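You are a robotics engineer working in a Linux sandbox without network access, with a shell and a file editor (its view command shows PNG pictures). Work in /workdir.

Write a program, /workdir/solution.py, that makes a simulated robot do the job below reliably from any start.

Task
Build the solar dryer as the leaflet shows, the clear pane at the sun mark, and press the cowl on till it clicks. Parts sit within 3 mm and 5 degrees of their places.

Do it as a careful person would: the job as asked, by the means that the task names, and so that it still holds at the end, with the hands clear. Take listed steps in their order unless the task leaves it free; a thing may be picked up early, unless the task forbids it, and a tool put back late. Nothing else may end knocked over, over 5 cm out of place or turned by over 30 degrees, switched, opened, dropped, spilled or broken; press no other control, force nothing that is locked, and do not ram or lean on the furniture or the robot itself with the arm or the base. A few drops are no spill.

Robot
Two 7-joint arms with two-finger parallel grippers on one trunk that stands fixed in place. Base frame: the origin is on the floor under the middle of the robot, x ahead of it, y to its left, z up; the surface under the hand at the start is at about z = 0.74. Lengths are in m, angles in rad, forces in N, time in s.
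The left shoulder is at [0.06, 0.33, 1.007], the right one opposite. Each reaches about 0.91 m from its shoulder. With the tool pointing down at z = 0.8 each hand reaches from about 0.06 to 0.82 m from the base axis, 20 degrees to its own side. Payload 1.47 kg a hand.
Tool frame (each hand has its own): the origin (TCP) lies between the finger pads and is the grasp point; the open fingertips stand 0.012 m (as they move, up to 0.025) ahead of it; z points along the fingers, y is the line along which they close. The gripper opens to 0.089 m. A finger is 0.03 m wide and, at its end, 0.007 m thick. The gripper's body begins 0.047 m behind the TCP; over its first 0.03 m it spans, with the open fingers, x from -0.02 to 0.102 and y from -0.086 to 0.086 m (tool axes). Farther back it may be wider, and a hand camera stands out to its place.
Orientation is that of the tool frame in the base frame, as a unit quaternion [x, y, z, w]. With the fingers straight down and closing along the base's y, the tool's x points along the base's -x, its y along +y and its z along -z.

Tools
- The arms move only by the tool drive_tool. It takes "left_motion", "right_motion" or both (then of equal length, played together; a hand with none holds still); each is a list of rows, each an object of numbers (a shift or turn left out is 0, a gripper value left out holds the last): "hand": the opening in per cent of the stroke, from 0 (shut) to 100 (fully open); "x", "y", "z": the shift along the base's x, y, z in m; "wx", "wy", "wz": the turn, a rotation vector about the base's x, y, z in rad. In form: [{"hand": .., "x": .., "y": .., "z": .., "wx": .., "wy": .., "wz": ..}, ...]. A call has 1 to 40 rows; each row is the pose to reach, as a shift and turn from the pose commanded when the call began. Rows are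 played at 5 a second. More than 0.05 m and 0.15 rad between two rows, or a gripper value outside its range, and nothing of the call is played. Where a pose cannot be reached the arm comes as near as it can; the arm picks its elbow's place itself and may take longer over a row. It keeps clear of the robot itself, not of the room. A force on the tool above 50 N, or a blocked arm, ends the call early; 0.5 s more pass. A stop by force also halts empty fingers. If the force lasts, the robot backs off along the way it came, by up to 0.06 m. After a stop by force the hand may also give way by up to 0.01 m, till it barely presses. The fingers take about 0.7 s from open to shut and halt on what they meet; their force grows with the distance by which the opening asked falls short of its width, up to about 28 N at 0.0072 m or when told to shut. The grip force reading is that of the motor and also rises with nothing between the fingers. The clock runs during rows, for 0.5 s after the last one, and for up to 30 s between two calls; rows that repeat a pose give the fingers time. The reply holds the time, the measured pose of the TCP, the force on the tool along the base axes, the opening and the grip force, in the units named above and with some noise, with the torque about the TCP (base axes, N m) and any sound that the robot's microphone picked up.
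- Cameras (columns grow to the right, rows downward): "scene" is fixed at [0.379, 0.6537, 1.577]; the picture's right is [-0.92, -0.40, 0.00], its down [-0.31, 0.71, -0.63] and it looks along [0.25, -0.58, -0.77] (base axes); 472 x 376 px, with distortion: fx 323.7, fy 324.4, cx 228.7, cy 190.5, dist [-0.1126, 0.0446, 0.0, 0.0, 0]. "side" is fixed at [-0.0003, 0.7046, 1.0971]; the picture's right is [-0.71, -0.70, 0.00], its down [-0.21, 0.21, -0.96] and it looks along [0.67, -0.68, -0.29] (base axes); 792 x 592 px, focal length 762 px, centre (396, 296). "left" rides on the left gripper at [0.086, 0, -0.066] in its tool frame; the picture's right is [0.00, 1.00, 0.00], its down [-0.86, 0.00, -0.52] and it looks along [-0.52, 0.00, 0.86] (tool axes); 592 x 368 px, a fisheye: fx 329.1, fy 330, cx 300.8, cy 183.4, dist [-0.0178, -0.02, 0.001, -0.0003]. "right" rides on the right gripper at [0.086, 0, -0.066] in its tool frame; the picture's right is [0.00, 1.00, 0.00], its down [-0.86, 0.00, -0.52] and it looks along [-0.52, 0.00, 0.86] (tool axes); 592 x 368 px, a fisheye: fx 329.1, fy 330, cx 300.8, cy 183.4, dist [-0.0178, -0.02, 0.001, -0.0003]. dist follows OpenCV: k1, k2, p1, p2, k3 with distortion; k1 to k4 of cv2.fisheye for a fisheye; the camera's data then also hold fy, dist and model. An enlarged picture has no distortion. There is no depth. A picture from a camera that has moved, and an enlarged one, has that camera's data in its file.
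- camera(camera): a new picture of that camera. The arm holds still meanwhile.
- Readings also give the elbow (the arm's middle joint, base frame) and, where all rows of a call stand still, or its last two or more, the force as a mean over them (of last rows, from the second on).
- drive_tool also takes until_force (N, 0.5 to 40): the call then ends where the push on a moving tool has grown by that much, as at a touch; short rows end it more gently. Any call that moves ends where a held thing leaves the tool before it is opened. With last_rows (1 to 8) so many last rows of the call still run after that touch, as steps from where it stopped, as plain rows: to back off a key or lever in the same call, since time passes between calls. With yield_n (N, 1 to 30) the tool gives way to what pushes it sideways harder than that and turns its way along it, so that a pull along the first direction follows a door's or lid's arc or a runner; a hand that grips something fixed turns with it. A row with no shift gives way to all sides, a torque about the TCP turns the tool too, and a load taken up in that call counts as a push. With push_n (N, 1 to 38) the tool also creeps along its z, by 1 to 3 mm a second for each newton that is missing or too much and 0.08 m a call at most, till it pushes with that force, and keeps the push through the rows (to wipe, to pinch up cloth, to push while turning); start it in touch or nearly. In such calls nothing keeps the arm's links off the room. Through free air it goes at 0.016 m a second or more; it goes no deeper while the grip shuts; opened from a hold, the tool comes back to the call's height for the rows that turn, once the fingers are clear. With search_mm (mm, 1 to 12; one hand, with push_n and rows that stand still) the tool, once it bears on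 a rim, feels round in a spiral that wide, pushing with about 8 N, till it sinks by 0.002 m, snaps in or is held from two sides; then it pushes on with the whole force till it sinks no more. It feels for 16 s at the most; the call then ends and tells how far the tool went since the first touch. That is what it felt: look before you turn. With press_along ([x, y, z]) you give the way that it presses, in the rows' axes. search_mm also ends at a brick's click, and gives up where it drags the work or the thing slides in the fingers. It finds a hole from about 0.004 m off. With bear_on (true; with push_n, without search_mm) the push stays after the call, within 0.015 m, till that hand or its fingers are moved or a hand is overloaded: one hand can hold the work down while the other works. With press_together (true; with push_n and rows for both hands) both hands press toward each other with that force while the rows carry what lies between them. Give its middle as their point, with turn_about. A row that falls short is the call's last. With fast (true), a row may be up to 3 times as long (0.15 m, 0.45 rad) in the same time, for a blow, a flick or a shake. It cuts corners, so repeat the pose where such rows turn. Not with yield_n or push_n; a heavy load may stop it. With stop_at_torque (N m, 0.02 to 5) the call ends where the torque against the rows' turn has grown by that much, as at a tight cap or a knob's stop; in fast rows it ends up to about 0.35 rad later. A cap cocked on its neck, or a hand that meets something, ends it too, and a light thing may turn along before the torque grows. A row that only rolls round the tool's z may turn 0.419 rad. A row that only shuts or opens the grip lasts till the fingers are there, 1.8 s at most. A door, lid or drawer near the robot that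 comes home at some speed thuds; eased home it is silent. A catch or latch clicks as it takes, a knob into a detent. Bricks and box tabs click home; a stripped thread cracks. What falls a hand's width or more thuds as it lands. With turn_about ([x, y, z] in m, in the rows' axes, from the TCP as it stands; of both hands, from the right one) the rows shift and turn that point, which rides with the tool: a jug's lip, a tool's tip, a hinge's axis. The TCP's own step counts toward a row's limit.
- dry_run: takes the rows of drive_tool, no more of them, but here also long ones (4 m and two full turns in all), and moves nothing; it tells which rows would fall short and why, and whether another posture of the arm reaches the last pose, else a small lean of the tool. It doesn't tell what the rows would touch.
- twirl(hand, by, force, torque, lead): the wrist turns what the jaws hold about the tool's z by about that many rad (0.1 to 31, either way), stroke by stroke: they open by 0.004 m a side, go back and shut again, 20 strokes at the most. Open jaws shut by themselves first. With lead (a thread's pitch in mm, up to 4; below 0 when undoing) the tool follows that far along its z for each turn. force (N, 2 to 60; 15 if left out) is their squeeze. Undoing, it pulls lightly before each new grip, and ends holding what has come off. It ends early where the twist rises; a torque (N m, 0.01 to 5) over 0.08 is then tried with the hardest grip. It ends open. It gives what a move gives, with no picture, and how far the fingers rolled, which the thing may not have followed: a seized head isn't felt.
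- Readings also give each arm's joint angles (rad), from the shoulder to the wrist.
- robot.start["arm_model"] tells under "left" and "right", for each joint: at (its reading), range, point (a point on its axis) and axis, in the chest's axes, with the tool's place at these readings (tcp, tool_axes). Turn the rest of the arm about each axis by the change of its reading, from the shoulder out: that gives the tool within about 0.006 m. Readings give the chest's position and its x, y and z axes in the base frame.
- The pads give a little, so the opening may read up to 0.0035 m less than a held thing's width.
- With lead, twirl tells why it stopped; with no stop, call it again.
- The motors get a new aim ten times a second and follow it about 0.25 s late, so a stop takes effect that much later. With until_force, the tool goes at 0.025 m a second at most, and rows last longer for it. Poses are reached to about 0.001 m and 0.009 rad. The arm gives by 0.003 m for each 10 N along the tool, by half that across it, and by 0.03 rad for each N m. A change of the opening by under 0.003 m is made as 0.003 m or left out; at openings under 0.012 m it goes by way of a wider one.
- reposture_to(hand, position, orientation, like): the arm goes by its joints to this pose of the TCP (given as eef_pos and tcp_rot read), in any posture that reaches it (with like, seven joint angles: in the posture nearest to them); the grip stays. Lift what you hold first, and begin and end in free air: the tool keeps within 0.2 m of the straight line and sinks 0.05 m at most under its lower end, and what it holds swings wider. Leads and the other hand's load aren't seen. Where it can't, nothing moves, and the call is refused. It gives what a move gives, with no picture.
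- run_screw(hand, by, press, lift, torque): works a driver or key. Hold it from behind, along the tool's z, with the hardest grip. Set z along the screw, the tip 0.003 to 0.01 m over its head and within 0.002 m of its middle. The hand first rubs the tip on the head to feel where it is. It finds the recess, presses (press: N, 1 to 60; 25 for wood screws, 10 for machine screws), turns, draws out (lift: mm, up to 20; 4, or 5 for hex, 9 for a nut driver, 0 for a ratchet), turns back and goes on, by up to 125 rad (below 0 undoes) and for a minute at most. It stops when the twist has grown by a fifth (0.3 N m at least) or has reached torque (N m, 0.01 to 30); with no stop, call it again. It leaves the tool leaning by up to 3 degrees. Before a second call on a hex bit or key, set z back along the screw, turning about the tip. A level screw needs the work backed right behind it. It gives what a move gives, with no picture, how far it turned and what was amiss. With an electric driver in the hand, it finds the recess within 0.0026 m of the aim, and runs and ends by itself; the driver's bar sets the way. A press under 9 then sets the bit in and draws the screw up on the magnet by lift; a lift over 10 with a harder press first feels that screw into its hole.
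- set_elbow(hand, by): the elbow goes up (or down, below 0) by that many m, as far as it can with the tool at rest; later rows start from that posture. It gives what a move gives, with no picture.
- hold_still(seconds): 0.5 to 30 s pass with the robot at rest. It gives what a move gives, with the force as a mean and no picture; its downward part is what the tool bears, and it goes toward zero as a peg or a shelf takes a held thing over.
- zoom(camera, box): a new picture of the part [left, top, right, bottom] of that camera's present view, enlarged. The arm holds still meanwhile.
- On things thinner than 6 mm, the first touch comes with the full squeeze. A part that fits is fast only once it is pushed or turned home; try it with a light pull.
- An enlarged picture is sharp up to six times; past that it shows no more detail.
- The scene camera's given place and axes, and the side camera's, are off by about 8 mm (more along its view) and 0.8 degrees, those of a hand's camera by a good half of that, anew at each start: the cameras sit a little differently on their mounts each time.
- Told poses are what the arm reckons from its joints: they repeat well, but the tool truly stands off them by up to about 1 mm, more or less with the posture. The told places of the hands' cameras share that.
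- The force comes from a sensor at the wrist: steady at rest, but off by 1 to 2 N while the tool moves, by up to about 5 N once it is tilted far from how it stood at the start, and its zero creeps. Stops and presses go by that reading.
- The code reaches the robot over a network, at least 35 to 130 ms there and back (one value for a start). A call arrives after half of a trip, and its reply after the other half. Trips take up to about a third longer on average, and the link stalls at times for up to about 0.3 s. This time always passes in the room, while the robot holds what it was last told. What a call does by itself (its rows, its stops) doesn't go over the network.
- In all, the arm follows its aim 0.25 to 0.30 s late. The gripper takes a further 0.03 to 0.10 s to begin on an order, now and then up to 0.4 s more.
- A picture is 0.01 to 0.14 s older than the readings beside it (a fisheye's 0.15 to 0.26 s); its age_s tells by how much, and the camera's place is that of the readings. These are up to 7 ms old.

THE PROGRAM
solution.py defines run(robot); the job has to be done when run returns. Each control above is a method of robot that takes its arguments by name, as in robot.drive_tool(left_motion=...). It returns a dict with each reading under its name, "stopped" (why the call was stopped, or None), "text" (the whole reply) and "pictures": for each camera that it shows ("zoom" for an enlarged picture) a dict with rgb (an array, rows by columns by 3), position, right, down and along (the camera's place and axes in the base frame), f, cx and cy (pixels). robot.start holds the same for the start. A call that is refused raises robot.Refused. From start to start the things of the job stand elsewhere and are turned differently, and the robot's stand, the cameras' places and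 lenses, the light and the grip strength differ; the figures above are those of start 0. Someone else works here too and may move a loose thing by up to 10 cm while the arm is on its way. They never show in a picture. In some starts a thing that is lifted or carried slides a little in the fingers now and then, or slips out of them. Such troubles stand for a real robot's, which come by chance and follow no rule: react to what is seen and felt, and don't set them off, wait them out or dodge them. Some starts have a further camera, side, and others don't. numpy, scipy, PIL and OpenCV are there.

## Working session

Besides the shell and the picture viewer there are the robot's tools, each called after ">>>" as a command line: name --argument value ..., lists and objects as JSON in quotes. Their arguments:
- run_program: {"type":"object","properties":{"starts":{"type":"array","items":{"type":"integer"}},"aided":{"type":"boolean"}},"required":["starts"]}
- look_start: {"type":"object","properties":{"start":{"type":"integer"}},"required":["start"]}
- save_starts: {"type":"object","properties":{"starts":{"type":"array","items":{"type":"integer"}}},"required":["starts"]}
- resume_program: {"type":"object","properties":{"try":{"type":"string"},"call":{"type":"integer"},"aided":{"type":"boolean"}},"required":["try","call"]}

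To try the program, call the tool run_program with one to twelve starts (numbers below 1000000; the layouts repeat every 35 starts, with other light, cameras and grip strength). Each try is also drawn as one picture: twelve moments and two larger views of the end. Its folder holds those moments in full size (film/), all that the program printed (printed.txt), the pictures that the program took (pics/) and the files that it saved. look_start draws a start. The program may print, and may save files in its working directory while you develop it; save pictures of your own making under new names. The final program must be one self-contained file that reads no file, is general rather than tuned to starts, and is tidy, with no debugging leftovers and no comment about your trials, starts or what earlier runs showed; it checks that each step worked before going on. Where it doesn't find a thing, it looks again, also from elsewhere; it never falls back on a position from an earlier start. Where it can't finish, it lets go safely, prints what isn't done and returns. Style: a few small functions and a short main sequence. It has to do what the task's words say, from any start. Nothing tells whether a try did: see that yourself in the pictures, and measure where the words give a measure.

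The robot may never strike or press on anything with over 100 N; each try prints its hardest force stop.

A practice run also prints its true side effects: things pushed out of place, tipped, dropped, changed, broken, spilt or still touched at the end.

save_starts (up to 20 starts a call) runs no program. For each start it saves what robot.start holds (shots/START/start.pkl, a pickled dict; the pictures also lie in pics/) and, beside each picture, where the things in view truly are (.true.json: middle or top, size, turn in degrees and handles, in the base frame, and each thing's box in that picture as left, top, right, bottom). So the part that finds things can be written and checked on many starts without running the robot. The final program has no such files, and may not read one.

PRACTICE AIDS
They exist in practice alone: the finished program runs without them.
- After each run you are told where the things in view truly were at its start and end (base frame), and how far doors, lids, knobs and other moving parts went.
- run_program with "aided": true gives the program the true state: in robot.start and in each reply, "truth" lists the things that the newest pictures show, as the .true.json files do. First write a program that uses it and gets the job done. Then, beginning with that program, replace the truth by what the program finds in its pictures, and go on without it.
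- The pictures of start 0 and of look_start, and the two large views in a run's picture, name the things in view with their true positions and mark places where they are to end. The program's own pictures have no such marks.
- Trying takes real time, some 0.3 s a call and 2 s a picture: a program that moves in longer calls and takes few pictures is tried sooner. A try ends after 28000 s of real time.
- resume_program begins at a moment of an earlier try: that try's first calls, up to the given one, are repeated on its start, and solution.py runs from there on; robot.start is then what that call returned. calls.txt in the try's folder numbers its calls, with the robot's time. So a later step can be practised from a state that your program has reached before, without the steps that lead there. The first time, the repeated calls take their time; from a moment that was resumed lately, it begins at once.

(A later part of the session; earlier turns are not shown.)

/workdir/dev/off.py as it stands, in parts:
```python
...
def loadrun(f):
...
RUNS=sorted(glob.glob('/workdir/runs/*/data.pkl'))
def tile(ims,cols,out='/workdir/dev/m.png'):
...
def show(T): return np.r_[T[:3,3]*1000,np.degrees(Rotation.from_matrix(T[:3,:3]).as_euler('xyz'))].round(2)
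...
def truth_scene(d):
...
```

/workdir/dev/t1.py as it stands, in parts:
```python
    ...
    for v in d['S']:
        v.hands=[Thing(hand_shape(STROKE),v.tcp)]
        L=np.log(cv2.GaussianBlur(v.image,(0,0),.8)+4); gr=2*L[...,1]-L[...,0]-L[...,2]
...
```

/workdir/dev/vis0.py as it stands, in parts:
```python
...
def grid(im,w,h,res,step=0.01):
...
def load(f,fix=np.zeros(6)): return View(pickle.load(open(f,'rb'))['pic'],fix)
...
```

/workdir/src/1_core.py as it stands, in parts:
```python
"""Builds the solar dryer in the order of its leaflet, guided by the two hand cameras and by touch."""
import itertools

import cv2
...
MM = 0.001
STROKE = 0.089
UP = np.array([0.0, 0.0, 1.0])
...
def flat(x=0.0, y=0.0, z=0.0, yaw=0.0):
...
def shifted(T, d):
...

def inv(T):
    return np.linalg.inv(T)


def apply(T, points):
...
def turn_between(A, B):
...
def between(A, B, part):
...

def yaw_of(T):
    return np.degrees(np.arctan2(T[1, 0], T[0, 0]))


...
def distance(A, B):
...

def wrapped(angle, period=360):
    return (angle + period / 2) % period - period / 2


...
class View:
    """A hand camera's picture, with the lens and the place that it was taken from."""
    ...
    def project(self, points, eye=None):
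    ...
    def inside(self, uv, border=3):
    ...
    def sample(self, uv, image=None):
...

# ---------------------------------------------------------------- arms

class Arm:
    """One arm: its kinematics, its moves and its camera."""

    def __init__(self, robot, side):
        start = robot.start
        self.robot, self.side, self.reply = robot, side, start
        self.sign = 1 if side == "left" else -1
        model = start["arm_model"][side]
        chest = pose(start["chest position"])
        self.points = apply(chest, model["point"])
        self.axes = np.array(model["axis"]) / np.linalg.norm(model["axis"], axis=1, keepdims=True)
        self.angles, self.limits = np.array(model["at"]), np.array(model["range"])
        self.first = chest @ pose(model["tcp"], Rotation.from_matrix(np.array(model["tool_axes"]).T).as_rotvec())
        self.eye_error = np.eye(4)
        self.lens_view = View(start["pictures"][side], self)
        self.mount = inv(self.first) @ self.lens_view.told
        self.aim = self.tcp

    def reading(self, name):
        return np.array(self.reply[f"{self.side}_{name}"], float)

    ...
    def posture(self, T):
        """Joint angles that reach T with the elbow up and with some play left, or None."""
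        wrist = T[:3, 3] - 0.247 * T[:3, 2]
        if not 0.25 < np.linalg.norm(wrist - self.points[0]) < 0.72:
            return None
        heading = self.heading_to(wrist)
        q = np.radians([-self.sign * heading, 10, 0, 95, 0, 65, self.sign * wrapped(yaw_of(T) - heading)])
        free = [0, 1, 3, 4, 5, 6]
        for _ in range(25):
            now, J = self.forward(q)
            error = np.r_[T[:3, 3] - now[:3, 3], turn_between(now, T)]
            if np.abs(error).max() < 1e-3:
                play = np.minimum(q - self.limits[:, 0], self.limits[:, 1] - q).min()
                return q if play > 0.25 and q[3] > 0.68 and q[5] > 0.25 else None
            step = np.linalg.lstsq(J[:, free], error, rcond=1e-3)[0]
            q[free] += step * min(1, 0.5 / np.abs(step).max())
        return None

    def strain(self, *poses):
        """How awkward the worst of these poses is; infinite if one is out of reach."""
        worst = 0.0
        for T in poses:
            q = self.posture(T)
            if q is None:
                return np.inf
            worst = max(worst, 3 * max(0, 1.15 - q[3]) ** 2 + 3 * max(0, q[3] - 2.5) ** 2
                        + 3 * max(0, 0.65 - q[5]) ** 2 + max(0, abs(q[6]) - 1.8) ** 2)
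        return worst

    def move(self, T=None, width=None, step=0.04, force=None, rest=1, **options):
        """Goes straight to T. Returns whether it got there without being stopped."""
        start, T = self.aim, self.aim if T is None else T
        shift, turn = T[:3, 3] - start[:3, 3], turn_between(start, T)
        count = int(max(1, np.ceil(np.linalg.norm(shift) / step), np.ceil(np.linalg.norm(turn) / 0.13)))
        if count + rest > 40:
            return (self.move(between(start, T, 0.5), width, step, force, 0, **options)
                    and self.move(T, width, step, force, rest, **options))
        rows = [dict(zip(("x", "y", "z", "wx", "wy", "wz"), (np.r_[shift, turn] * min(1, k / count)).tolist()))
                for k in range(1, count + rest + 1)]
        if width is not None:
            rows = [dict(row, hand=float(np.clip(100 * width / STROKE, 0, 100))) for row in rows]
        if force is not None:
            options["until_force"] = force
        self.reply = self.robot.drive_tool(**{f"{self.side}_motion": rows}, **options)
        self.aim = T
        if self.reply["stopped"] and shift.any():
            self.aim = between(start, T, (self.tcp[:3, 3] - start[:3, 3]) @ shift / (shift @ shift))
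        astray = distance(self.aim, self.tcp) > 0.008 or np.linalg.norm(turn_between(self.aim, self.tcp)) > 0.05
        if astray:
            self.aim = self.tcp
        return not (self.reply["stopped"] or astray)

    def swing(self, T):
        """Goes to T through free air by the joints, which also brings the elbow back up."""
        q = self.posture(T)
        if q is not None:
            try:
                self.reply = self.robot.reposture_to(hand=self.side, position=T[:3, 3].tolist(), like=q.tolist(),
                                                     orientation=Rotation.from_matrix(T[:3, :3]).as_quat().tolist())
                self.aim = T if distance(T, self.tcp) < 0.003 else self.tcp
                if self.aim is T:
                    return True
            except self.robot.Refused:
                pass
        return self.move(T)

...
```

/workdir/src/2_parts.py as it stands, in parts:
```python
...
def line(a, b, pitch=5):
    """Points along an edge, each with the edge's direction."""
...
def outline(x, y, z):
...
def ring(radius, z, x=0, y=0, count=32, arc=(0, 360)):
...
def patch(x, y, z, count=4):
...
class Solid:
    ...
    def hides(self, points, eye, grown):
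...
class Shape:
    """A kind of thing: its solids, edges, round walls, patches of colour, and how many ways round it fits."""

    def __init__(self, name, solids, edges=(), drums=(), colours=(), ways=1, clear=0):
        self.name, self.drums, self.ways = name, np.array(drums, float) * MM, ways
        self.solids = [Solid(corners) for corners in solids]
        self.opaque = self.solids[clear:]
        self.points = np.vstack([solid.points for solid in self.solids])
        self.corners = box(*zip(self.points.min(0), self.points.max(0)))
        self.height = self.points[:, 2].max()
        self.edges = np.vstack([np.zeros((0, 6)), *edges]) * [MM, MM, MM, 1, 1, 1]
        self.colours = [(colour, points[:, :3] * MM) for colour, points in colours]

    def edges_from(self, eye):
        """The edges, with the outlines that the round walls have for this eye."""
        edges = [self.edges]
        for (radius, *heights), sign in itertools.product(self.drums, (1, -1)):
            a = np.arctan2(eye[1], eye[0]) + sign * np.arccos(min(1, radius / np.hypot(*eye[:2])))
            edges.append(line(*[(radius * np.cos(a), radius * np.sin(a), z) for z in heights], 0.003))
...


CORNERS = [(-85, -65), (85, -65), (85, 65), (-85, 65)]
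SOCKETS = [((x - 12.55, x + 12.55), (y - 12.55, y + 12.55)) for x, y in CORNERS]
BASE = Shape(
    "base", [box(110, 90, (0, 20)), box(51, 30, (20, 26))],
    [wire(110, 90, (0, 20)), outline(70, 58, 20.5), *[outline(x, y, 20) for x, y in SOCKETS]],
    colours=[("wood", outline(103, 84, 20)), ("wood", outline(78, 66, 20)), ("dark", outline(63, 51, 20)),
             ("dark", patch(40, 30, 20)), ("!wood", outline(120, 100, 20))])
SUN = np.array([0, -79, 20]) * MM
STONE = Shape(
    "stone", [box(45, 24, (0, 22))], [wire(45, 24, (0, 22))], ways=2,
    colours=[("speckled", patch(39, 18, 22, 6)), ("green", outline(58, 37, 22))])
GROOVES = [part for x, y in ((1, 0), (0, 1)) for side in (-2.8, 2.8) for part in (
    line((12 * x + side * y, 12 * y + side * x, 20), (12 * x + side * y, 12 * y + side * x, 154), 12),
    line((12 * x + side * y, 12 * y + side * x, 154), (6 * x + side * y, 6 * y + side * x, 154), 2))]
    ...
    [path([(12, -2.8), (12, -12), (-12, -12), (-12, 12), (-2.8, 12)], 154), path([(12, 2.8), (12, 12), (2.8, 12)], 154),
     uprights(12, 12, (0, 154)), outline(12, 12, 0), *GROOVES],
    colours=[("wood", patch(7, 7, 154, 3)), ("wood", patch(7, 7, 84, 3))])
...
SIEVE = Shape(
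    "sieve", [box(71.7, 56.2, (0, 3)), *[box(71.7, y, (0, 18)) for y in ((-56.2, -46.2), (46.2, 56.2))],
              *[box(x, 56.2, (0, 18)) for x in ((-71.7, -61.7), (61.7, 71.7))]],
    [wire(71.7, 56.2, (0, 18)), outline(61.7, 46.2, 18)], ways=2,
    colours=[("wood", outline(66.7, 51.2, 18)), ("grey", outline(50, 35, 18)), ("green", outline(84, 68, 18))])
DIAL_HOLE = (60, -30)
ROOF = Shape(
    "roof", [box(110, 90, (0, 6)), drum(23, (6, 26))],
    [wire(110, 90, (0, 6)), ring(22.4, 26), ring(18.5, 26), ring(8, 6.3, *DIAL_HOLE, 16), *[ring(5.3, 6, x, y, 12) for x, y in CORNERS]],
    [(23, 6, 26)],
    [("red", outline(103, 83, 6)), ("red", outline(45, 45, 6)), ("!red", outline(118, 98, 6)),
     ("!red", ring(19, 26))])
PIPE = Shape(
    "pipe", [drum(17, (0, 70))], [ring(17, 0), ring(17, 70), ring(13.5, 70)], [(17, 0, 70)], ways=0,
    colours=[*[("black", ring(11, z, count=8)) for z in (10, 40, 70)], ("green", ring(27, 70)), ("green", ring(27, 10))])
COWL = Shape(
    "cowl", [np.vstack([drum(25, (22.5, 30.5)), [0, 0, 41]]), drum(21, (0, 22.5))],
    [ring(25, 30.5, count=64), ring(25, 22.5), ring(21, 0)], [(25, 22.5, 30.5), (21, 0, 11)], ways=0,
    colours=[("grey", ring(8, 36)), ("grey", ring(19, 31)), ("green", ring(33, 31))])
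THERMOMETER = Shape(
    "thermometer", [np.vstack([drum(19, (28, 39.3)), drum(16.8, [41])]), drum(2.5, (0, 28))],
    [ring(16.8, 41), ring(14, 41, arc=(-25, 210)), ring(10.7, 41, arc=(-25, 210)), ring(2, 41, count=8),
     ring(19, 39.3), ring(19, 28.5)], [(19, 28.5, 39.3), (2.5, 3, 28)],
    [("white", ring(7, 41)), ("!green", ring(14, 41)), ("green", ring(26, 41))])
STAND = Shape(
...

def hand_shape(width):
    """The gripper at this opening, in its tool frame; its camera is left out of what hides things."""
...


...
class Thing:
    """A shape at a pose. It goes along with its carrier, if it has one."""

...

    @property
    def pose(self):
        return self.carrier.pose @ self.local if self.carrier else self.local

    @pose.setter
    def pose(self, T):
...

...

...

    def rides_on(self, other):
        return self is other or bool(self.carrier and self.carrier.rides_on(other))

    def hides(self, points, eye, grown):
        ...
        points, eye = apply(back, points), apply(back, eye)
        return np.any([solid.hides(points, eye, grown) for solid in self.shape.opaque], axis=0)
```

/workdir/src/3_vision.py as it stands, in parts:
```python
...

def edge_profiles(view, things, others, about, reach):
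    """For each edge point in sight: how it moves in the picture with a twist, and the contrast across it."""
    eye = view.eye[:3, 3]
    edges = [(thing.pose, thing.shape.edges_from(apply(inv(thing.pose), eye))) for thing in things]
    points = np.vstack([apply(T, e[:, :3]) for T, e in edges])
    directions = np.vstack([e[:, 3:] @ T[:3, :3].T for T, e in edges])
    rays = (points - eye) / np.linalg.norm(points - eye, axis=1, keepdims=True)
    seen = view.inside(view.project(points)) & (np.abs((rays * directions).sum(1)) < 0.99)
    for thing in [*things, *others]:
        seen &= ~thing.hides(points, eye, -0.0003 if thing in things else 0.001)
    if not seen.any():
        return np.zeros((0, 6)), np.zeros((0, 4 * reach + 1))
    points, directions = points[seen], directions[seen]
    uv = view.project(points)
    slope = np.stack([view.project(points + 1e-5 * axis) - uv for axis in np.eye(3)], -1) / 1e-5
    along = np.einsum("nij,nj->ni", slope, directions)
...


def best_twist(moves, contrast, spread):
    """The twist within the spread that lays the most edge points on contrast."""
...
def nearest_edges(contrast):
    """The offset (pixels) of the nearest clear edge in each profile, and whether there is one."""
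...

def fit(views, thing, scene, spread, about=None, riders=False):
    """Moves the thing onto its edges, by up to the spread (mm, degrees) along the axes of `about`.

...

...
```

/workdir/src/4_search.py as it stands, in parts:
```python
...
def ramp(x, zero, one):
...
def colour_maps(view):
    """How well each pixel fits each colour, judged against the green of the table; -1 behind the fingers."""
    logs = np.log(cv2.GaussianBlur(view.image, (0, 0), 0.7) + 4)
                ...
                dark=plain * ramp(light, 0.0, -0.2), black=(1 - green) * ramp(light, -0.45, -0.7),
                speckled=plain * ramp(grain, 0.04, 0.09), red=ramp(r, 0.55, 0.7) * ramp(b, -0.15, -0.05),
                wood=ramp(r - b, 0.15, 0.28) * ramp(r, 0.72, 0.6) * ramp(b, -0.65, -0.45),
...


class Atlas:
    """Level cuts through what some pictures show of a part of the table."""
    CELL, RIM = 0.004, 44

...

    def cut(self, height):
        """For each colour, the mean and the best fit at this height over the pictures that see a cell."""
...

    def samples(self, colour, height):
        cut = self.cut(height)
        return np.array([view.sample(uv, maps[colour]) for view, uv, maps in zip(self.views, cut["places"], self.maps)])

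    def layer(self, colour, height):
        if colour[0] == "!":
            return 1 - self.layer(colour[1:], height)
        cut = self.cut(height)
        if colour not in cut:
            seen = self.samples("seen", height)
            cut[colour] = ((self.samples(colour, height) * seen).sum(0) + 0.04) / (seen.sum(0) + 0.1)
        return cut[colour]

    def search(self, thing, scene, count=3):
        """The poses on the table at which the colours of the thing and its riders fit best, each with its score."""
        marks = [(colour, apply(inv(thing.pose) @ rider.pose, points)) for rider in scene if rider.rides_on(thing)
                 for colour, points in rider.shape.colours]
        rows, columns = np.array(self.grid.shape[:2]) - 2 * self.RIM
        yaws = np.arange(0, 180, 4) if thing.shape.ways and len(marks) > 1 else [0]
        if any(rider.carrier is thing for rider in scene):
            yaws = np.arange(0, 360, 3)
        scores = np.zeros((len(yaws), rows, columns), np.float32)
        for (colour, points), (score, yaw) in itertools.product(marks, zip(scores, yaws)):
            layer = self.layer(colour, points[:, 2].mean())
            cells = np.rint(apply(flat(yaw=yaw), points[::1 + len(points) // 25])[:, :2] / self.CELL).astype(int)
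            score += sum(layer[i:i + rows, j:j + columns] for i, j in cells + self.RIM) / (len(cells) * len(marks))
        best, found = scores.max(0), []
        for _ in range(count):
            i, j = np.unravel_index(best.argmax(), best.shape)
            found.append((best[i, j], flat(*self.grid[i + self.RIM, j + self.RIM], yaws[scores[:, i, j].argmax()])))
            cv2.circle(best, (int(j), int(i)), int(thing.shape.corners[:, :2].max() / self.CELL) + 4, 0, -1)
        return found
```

```bash
cd /workdir
python - <<'E'
import re
def edit(f,pairs):
    s=open(f).read()
    for a,b in pairs:
        assert a in s,(f,a)
        s=s.replace(a,b)
    open(f,'w').write(s)
edit('src/1_core.py',[
('import itertools\n','import functools\nimport itertools\nimport time\n'),
('''    @property
    def tcp(self):
        return self.told @ inv(self.arm.mount)

''',''),
('''def inv(T):''','''def raised(T, by):
    return shifted(T, UP * by)


def inv(T):'''),
('''def yaw_of(T):''','''def angle(A, B):
    return np.degrees(np.linalg.norm(turn_between(A, B)))


def yaw_of(T):'''),
('''def wrapped(angle, period=360):
    return (angle + period / 2) % period - period / 2''','''def wrapped(degrees, period=360):
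    return (degrees + period / 2) % period - period / 2'''),
])
s=open('src/1_core.py').read()
a=s.index('# ---------------------------------------------------------------- arms')
open('src/1_core.py','w').write(s[:a].rstrip()+'\n')
edit('src/2_parts.py',[
('''    def __init__(self, name, solids, edges=(), drums=(), colours=(), ways=1, clear=0):
        self.name, self.drums, self.ways = name, np.array(drums, float) * MM, ways''',
'''    def __init__(self, name, solids, edges=(), drums=(), colours=(), ways=1, alike=1, clear=0):
        self.name, self.drums, self.ways, self.alike = name, np.array(drums, float) * MM, ways, alike'''),
('''    """A kind of thing: its solids, edges, round walls, patches of colour, and how many ways round it fits."""
''','''    """A kind of thing: its solids (the first `clear` hide nothing), edges, round walls and patches of colour.

    It is the same in `ways` turns about its upright (0: in all), and nearly the same in `alike` turns."""
'''),
('''outline(70, 58, 20.5), *[outline(x, y, 20) for x, y in SOCKETS]],''','''outline(70, 58, 20.5), *[outline(x, y, 20) for x, y in SOCKETS],
     ring(6, 20, *SUN, 16)], alike=2,'''),
('''SUN = np.array([0, -79, 20]) * MM
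''',''),
('''SOCKETS = [''','''SUN, DIAL_HOLE = (0, -79), (60, -30)
SOCKETS = ['''),
('''DIAL_HOLE = (60, -30)
ROOF''','ROOF'),
('''patch(39, 18, 22, 6)), ("green", outline(58, 37, 22))''','''patch(41, 20, 22, 5)), ("!speckled", outline(53, 32, 22))'''),
('''outline(12, 12, 0), *GROOVES],''','''outline(12, 12, 0), *GROOVES], alike=4,'''),
('''     ("!red", ring(19, 26))])''','''     ("!red", ring(20, 26))], alike=2)'''),
('''("grey", ring(19, 31)), ("green", ring(33, 31))''','''("grey", ring(21, 31)), ("!grey", ring(31, 28))'''),
('''     ring(19, 39.3), ring(19, 28.5)], [(19, 28.5, 39.3), (2.5, 3, 28)],
    [("white", ring(7, 41)), ("!green", ring(14, 41)), ("green", ring(26, 41))])''',
'''     *[line(*[ring(r, 41, arc=(a, a), count=1)[0, :3] for r in (11, 13.7)], 0.6) for a in (-30, 50, 130, 210)],
     ring(19, 39.3), ring(19, 28.5)], [(19, 28.5, 39.3), (2.5, 3, 28)],
    [("white", ring(6.5, 41)), ("!green", ring(15, 41)), ("!grey", ring(23.5, 39))], alike=72)'''),
('def hand_shape(width):','@functools.cache\ndef hand_shape(width):'),
('''    def rides_on(self, other):''','''    @property
    def root(self):
        return self.carrier.root if self.carrier else self

    def rides_on(self, other):'''),
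('''        return np.any([solid.hides(points, eye, grown) for solid in self.shape.opaque], axis=0)
''','''        return np.any([solid.hides(points, eye, grown) for solid in self.shape.opaque], axis=0)

    def gap_to(self, points, far=0.05):
        """About how near the nearest of these points is, up to `far`."""
        points, corners = apply(inv(self.pose), points), self.shape.corners
        points = points[((points > corners[0] - far) & (points < corners[-1] + far)).all(1)]
        return min(solid.heights(points).max(1).min(initial=far) for solid in self.shape.solids)

    def gap(self, other):
        if self.shape.radius + other.shape.radius + 0.05 < distance(self.pose, other.pose):
            return 0.05
        return min(a.gap_to(apply(b.pose, b.shape.points)) for a, b in ((self, other), (other, self)))
'''),
('''        self.height = self.points[:, 2].max()
''','''        self.height, self.radius = self.points[:, 2].max(), np.linalg.norm(self.points, axis=1).max()
'''),
])
edit('src/3_vision.py',[
('''def edge_profiles(view, things, others, about, reach):
    """For each edge point in sight: how it moves in the picture with a twist, and the contrast across it."""
    eye = view.eye[:3, 3]
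    edges = [(thing.pose, thing.shape.edges_from(apply(inv(thing.pose), eye))) for thing in things]
    points = np.vstack([apply(T, e[:, :3]) for T, e in edges])
    directions = np.vstack([e[:, 3:] @ T[:3, :3].T for T, e in edges])
    rays = (points - eye) / np.linalg.norm(points - eye, axis=1, keepdims=True)
    seen = view.inside(view.project(points)) & (np.abs((rays * directions).sum(1)) < 0.99)
    for thing in [*things, *others]:
        seen &= ~thing.hides(points, eye, -0.0003 if thing in things else 0.001)
    if not seen.any():
        return np.zeros((0, 6)), np.zeros((0, 4 * reach + 1))
    points, directions = points[seen], directions[seen]
    uv = view.project(points)
''','''def edges_in_sight(things, scene, eye):
    """The edge points of these things that nothing hides from the eye, and their directions."""
    edges = [(thing.pose, thing.shape.edges_from(apply(inv(thing.pose), eye))) for thing in things]
    points = np.vstack([apply(T, e[:, :3]) for T, e in edges])
    directions = np.vstack([e[:, 3:] @ T[:3, :3].T for T, e in edges])
    rays = (points - eye) / np.linalg.norm(points - eye, axis=1, keepdims=True)
    seen = np.abs((rays * directions).sum(1)) < 0.99
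    for thing in {*things, *scene}:
        seen[seen] = ~thing.hides(points[seen], eye, -0.0003 if thing in things else 0.001)
    return points[seen], directions[seen]


def edge_profiles(view, things, scene, about, reach):
    """For each edge point in the picture: how it moves with a twist, and the contrast across it."""
    points, directions = edges_in_sight(things, scene + view.hands, view.eye[:3, 3])
    uv = view.project(points)
    points, directions, uv = (a[view.inside(uv)] for a in (points, directions, uv))
    if not len(uv):
        return np.zeros((0, 6)), np.zeros((0, 4 * reach + 1))
'''),
])
s=open('src/3_vision.py').read()
a=s.index('def fit(')
s=s[:a]+'''def all_profiles(views, things, scene, about, reach):
    return [np.vstack(part) for part in zip(*[edge_profiles(view, things, scene, about, reach) for view in views])]


def agreement(views, things, scene):
    """About the share of the edge points in sight that lie on an edge in the pictures."""
    offsets, clear = nearest_edges(all_profiles(views, things, scene, np.eye(4), 4)[1])
    return (clear / (1 + offsets ** 4)).sum() / (len(clear) + 10)


def fit(views, thing, scene, spread, about=None, riders=False):
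    """Moves the thing onto its edges, by up to the spread (mm, degrees) along the axes of `about`."""
    things = [thing] + [t for t in scene if riders and t is not thing and t.rides_on(thing)]
    spread = np.r_[np.array(spread[:3]) * MM, np.radians(spread[3:])] + 1e-6
    about = thing.pose if about is None else about
    first, twist = inv(about) @ thing.pose, np.zeros(6)

    def profiles(reach):
        thing.pose = about @ pose(twist[:3], twist[3:]) @ first
        return all_profiles(views, things, scene, about @ pose(twist[:3]), reach)

    widest = np.abs(profiles(1)[0] * spread).sum(1).max(initial=0)
    for scale in (1, 0.25):
        moves, contrast = profiles(int(np.clip(scale * widest, 3, 120)))
        if len(moves) < 12:
            return 0.0
        twist += best_twist(moves, contrast, spread * scale)
    for slack in (1.5, 1.0, 0.6, 0.5, 0.5):
        moves, contrast = profiles(4)
        offsets, clear = nearest_edges(contrast)
        weighted = moves.T * clear / (1 + (offsets / slack) ** 2) ** 2
        prior = 4 / spread ** 2
        twist += np.linalg.solve(weighted @ moves + np.diag(prior), weighted @ offsets - prior * twist)
    thing.pose = about @ pose(twist[:3], twist[3:]) @ first
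    return agreement(views, things, scene)


def turn_right_way(views, thing, scene):
    """Turns a thing that looks nearly the same several ways round to the way that its marks show."""
    def score(T):
        thing.pose = T
        return agreement(views, [thing], scene)

    thing.pose = max([thing.pose @ flat(yaw=360 * k / thing.shape.alike) for k in range(thing.shape.alike)], key=score)
'''
open('src/3_vision.py','w').write(s)
edit('src/4_search.py',[
('"""How well each pixel fits each colour, judged against the green of the table; -1 behind the fingers."""','"""How well each pixel fits each colour, judged against the green of the table, and whether a hand covers it."""'),
('speckled=plain * ramp(grain, 0.04, 0.09), red','speckled=plain * ramp(grain, 0.04, 0.09) * ramp(light, -0.5, -0.2),\n                red'),
])
s=open('src/4_search.py').read()
a=s.index('    def cut(self')
s=s[:a]+'''    def samples(self, colour, height):
        level = round(height / self.CELL)
        if level not in self.cuts:
            self.cuts[level] = [view.project(self.grid + UP * level * self.CELL).astype(np.float32)
                                for view in self.views]
        return np.array([view.sample(uv, maps[colour])
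                         for view, uv, maps in zip(self.views, self.cuts[level], self.maps)])

    def layer(self, colour, height):
        """The mean fit of a colour ("!" for its absence) over the pictures that see each cell at this height."""
        if colour[0] == "!":
            return 1 - self.layer(colour[1:], height)
        seen = self.samples("seen", height)
        return ((self.samples(colour, height) * seen).sum(0) + 0.025) / (seen.sum(0) + 0.05)

    def scores(self, thing, scene):
        """How well the colours of the thing and its riders fit at each cell, and the best turn there."""
        marks = [(colour, apply(inv(thing.pose) @ rider.pose, points)) for rider in {thing, *scene}
                 if rider.rides_on(thing) for colour, points in rider.shape.colours]
        rows, columns = np.array(self.grid.shape[:2]) - 2 * self.RIM
        yaws = np.arange(0, 180 if len(marks) == len(thing.shape.colours) else 360, 4)
        yaws = yaws[:1] if thing.shape in (PIPE, COWL, THERMOMETER) else yaws
        logs = np.zeros((len(yaws), rows, columns), np.float32)
        for colour, points in marks:
            layer = self.layer(colour, points[:, 2].mean())
            for total, yaw in zip(logs, yaws):
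                cells = np.rint(apply(flat(yaw=yaw), points[::1 + len(points) // 33])[:, :2] / self.CELL).astype(int)
                total += np.log(sum(layer[i:i + rows, j:j + columns] for i, j in cells + self.RIM) / len(cells) + 0.02)
        return np.exp(logs.max(0) / len(marks)), yaws[logs.argmax(0)]

    def search(self, thing, scene, count):
        """The best few places for the thing that no other thing takes up, each with its score."""
        scores, yaws = self.scores(thing, scene)
        places, found = self.grid[self.RIM:-self.RIM, self.RIM:-self.RIM], []
        for other in scene:
            if not other.rides_on(thing) and not other.carrier:
                scores[other.covers(places, 0.0)] = 0
        for _ in range(count):
            cell = np.unravel_index(scores.argmax(), scores.shape)
            found.append((scores[cell], flat(*places[cell], yaws[cell])))
            scores[np.linalg.norm(places - places[cell], axis=-1) < 0.03] = 0
        return found

    def ground(self, scene):
        """Which cells are table, and how high the strange things on them may be."""
        def bare(height):
            return (self.samples("green", height) * self.samples("seen", height)).max(0) > 0.5

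        def opened(mask, size):
            return cv2.morphologyEx(mask.astype(np.uint8), cv2.MORPH_OPEN, np.ones((size, size)))

        cloth = opened(bare(0), 9)
        table = cv2.fillConvexPoly(0 * cloth, cv2.convexHull(cv2.findNonZero(cloth)), 1)
        strange = cv2.erode(table, np.ones((7, 7))) & ~bare(0)
        for thing in scene:
            strange[thing.covers(self.grid, 0.02)] = 0
        strange, heights = opened(strange, 5), np.zeros(table.shape, np.float32)
        for height in np.arange(0.02, 0.29, 0.02):
            heights[strange > 0] = height
            strange = opened(strange & ~bare(height), 3)
        return table > 0, cv2.dilate(heights, np.ones((5, 5)))

    def cells(self, points):
        index = np.rint((points[:, :2] - self.grid[0, 0, :2]) / self.CELL).astype(int)
        return tuple(np.clip(index, 0, np.array(self.grid.shape[:2]) - 1).T)
'''
open('src/4_search.py','w').write(s)
edit('src/2_parts.py',[('''    def gap_to(self''','''    def covers(self, points, margin):
        """Which of these points lie over or under the thing."""
        xy, corners = apply(inv(self.pose), points)[..., :2], self.shape.corners[:, :2]
        return ((xy > corners[0] - margin) & (xy < corners[-1] + margin)).all(-1)

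    def gap_to(self''')])
E
cat > src/5_arm.py <<'E'


# ---------------------------------------------------------------- arms

class Arm:
    """One arm: its kinematics, its moves and its camera."""

    def __init__(self, robot, side):
        start = robot.start
        self.robot, self.side, self.reply = robot, side, start
        self.sign = 1 if side == "left" else -1
        model = start["arm_model"][side]
        chest = pose(start["chest position"])
        self.points = apply(chest, model["point"])
        self.axes = np.array(model["axis"]) / np.linalg.norm(model["axis"], axis=1, keepdims=True)
        self.angles, self.limits = np.array(model["at"]), np.array(model["range"])
        self.first = chest @ pose(model["tcp"], Rotation.from_matrix(np.array(model["tool_axes"]).T).as_rotvec())
        self.eye_error, self.postures = np.eye(4), {}
        self.lens_view = View(start["pictures"][side], self)
        self.mount = inv(self.first) @ self.lens_view.told
        self.aim, self.lag = self.pose, np.zeros(3)

    def reading(self, name):
        return np.array(self.reply[f"{self.side}_{name}"], float)

    @property
    def pose(self):
        return pose(self.reading("eef_pos"), Rotation.from_quat(self.reading("tcp_rot")).as_rotvec())

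    @property
    def width(self):
        return float(self.reading("width"))

    @property
    def root(self):
        return self

    def rides_on(self, other):
        return self is other

    def hand(self, T=None, width=None):
        width = np.clip(self.width if width is None else width, 0, STROKE)
        return Thing(hand_shape(round(width, 3)), self.pose if T is None else T)

    def heading_to(self, p):
        return np.degrees(np.arctan2(p[1] - self.points[0, 1], p[0] - self.points[0, 0]))

    def wrist_yaw(self, T):
        """The tool's heading, counted on from the arm's own without passing the wrist's stop."""
        heading = self.heading_to(T[:3, 3] - 0.247 * T[:3, 2])
        return heading + wrapped(yaw_of(T) - heading)

    def forward(self, q):
        """The tool's pose and the joints' points and axes at these joint angles."""
        T, points, axes = np.eye(4), [], []
        for point, axis, turn in zip(self.points, self.axes, q - self.angles):
            points.append(T[:3, :3] @ point + T[:3, 3])
            axes.append(T[:3, :3] @ axis)
            joint = pose(w=axis * turn)
            joint[:3, 3] = point - joint[:3, :3] @ point
            T = T @ joint
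        return T @ self.first, np.array(points), np.array(axes)

    def limbs(self, q):
        """Points along the arm from the shoulder to the gripper's body."""
        T, points, _ = self.forward(q)
        joints = [*points[[0, 3, 5, 6]], T[:3, 3] - 0.16 * T[:3, 2]]
        return np.vstack([np.linspace(a, b, 9) for a, b in zip(joints, joints[1:])])

    def solve(self, T):
        wrist = T[:3, 3] - 0.247 * T[:3, 2]
        if not 0.25 < np.linalg.norm(wrist - self.points[0]) < 0.72:
            return None
        heading = self.heading_to(wrist)
        q = np.radians([-self.sign * heading, 10, 0, 95, 0, 65, self.sign * (self.wrist_yaw(T) - heading)])
        free = [0, 1, 3, 4, 5, 6]
        for _ in range(20):
            now, points, axes = self.forward(q)
            error = np.r_[T[:3, 3] - now[:3, 3], turn_between(now, T)]
            if np.abs(error).max() < 1e-3:
                play = np.minimum(q - self.limits[:, 0], self.limits[:, 1] - q).min()
                return q if play > 0.25 and q[3] > 0.68 and q[5] > 0.25 else None
            jacobian = np.hstack([np.cross(axes, now[:3, 3] - points), axes]).T
            step = np.linalg.lstsq(jacobian[:, free], error, rcond=1e-3)[0]
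            q[free] += step * min(1, 0.5 / np.abs(step).max())
        return None

    def posture(self, T):
        """Joint angles that reach T with the elbow up and with some play left, or None."""
        key = (T.round(3) + 0.0).tobytes()
        if key not in self.postures:
            self.postures[key] = self.solve(T)
        return self.postures[key]

    def strain(self, *poses):
        """How awkward the worst of these poses is; infinite if one is out of reach."""
        worst = 0.0
        for T in poses:
            q = self.posture(T)
            if q is None:
                return np.inf
            worst = max(worst, 3 * max(0, 1.15 - q[3]) ** 2 + 3 * max(0, q[3] - 2.5) ** 2
                        + 3 * max(0, 0.65 - q[5]) ** 2 + max(0, abs(q[6]) - 1.8) ** 2 / 2)
        return worst

    def move(self, T=None, width=None, step=0.04, force=None, rest=0, **options):
        """Goes straight to T, or till it feels the force. Returns whether it got there."""
        start, T = self.aim, self.aim if T is None else T
        shift, turn = T[:3, 3] - start[:3, 3], turn_between(start, T)
        count = int(max(1, np.ceil(np.linalg.norm(shift) / step), np.ceil(np.linalg.norm(turn) / 0.13)))
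        if count + rest > 40:
            return (self.move(between(start, T, 0.5), width, step, force, 0, **options)
                    and self.move(T, width, step, force, rest, **options))
        rows = [dict(zip(("x", "y", "z", "wx", "wy", "wz"), (np.r_[shift, turn] * min(1, k / count)).tolist()))
                for k in range(1, count + rest + 1)]
        if width is not None:
            rows = [dict(row, hand=float(np.clip(100 * width / STROKE, 0, 100))) for row in rows]
        if force is not None:
            options["until_force"] = force
        self.reply = self.robot.drive_tool(**{f"{self.side}_motion": rows}, **options)
        self.aim = T
        if self.reply["stopped"] and shift.any():
            self.aim = between(start, T, (self.pose[:3, 3] + self.lag - start[:3, 3]) @ shift / (shift @ shift))
        astray = distance(self.aim, self.pose) > 0.008 or angle(self.aim, self.pose) > 3
        if astray:
            self.aim = self.pose
        return not (self.reply["stopped"] or astray)

    def follow(self, T, **options):
        """As move, but makes up for the lag that steer has found."""
        return self.move(shifted(T, self.lag), **options)

    def steer(self, T, point, **options):
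        """Goes to T and corrects till this point of the tool frame is where it should be."""
        for _ in range(4):
            if not self.follow(T, **options):
                return False
            miss = apply(T, point) - apply(self.pose, point)
            self.lag = np.clip(self.lag + 0.8 * miss, -0.003, 0.003)
            if np.linalg.norm(miss[:2]) < 0.0003:
                break
        return True

    def swing(self, T):
        """Goes to T through free air by the joints, which also brings the elbow back up."""
        q, self.lag = self.posture(T), np.zeros(3)
        if q is not None:
            try:
                self.reply = self.robot.reposture_to(hand=self.side, position=T[:3, 3].tolist(), like=q.tolist(),
                                                     orientation=Rotation.from_matrix(T[:3, :3]).as_quat().tolist())
                self.aim = T if distance(T, self.pose) < 0.003 else self.pose
                if self.aim is T:
                    return True
            except self.robot.Refused:
                pass
        return self.move(T)

    def picture(self, points=None):
        """A picture of the whole view, or one enlarged on these points, once the arm has come to rest."""
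        time.sleep(0.3)
        if points is None:
            self.reply = self.robot.camera(camera=self.side)
            return View(self.reply["pictures"][self.side], self)
        size = np.array(self.lens_view.image.shape[1::-1])
        uv = np.clip(self.lens_view.project(points, self.pose @ self.mount @ self.eye_error), 0, size)
        middle, half = (uv.max(0) + uv.min(0)) / 2, np.maximum(np.ptp(uv, axis=0) / 2 + 12, 55)
        frame = np.r_[np.maximum(middle - half, 0), np.minimum(middle + half, size)].round().astype(int)
        self.reply = self.robot.zoom(camera=self.side, box=frame.tolist())
        return View(self.reply["pictures"]["zoom"], self)
E
sed -i 's/Thing(hand_shape(STROKE),v.tcp)/Thing(hand_shape(STROKE),vtcp(v))/' dev/*.py; echo "def vtcp(v): return v.told@inv(v.arm.mount)" >> dev/off.py
cat > dev/t2.py <<'E'
exec(open('/workdir/dev/off.py').read())
eyes=pickle.load(open('/workdir/dev/eyes.pkl','rb')); ims=[]
for f in RUNS:
    d=loadrun(f); S=truth_scene(d); t0=time.time()
    for v in d['S']: v.hands=[Thing(hand_shape(STROKE),vtcp(v))]
    for h,a in d['arms'].items(): a.eye_error=eyes[f,h]
    A=Atlas(d['S']); o=f[-18:-9]; done=set()
    for t in S:
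        if t.carrier or t.shape in done: continue
        done.add(t.shape); o+=' | '+t.shape.name[:5]
        for sc,T in A.search(t,[u for u in S if u.rides_on(t)],3 if t.shape is SIEVE else 2):
            n=min([u for u in S if not u.carrier],key=lambda u:distance(u.pose,T)); e=distance(n.pose,T)
            o+=f' {sc:.2f}'+(f'({e*1000:.0f},{wrapped(yaw_of(T)-yaw_of(n.pose),180)*(t.shape.ways>0):.0f})' if n.shape is t.shape and e<.03 else '['+(n.shape.name[:4] if e<.06 else '')+']')
    tb,H=A.ground(S)
    im=np.dstack([H*800,tb*60+H*400,np.any([t.covers(A.grid,0) for t in S],0)*200])[::-1,::-1]; ims.append(im)
    print(o,round(time.time()-t0,1))
tile(ims,4)
E
python dev/t2.py
```

```text
08_start5 | base 0.95(1,-1) 0.73[base] | stone 0.87(7,2) 0.68[ston] | sieve 0.91(1,0) 0.91(1,-1) 0.62[siev] | roof 0.97(5,-1) 0.64[] | pipe 0.92(1,0) 0.54[] | cowl 0.96(4,0) 0.75[ston] | therm 0.90(2,-21) 0.85[] | stand 0.97(3,-0) 0.87[] | rack 0.74(4,-2) 0.61(29,-2) 3.6
09_start0 | base 0.90(2,1) 0.66[base] | stone 0.89(1,-4) 0.79[ston] | sieve 0.91(4,-3) 0.91(2,-2) 0.59[siev] | roof 1.01(2,-1) 0.63[] | pipe 0.89(5,-0) 0.49[] | cowl 0.99(2,-0) 0.80[] | therm 0.92(1,-34) 0.84[] | stand 0.97(2,2) 0.90[] | rack 0.79(4,1) 0.64(28,1) 3.5
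09_start1 | base 0.94(4,-1) 0.73[base] | stone 0.91(3,1) 0.70[ston] | sieve 0.91(3,2) 0.89(3,0) 0.61[siev] | roof 1.00(4,-1) 0.63[] | pipe 0.87(6,-0) 0.44[] | cowl 0.95(4,0) 0.81[] | therm 0.88(2,-90) 0.82[] | stand 0.96(3,1) 0.89[] | rack 0.88(4,1) 0.73(28,1) 3.3
9_start10 | base 0.95(4,0) 0.73(29,0) | stone 0.94(3,2) 0.70(30,-90) | sieve 0.90(4,1) 0.90(9,4) 0.63(23,0) | roof 1.01(2,0) 0.63[roof] | pipe 0.89(3,-0) 0.51[] | cowl 0.91(4,-0) 0.81[] | therm 0.81[] 0.80[] | stand 0.96(4,-1) 0.90[] | rack 0.85(1,-1) 0.65[rack] 3.0
9_start11 | base 0.94(1,1) 0.73[base] | stone 0.91(4,-6) 0.75[ston] | sieve 0.91(5,0) 0.89(2,2) 0.59[siev] | roof 0.98(3,0) 0.63[] | pipe 0.91(3,0) 0.48[] | cowl 0.98(1,0) 0.81[] | therm 0.82[] 0.82[] | stand 0.94(3,-1) 0.87[] | rack 0.82(2,-1) 0.66[rack] 3.2
9_start14 | base 0.93(2,-3) 0.73[base] | stone 0.90(5,0) 0.70[ston] | sieve 0.96(0,2) 0.95(1,-2) 0.63[siev] | roof 1.01(1,-2) 0.64[roof] | pipe 0.87(4,-0) 0.51[] | cowl 0.98(2,-0) 0.80[] | therm 0.84[] 0.83[] | stand 0.95(2,2) 0.91[] | rack 0.84(1,-1) 0.66[rack] 2.9
09_start8 | base 0.94(1,-2) 0.73[base] | stone 0.94(3,-1) 0.73(28,-1) | sieve 0.95(3,0) 0.87(0,1) 0.63(29,0) | roof 0.99(1,-1) 0.69[] | pipe 0.86(2,-0) 0.47[pipe] | cowl 0.97(3,-0) 0.79[] | therm 0.92(1,-12) 0.81[] | stand 0.95(3,1) 0.87[] | rack 0.79(8,1) 0.65(24,1) 3.0
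```

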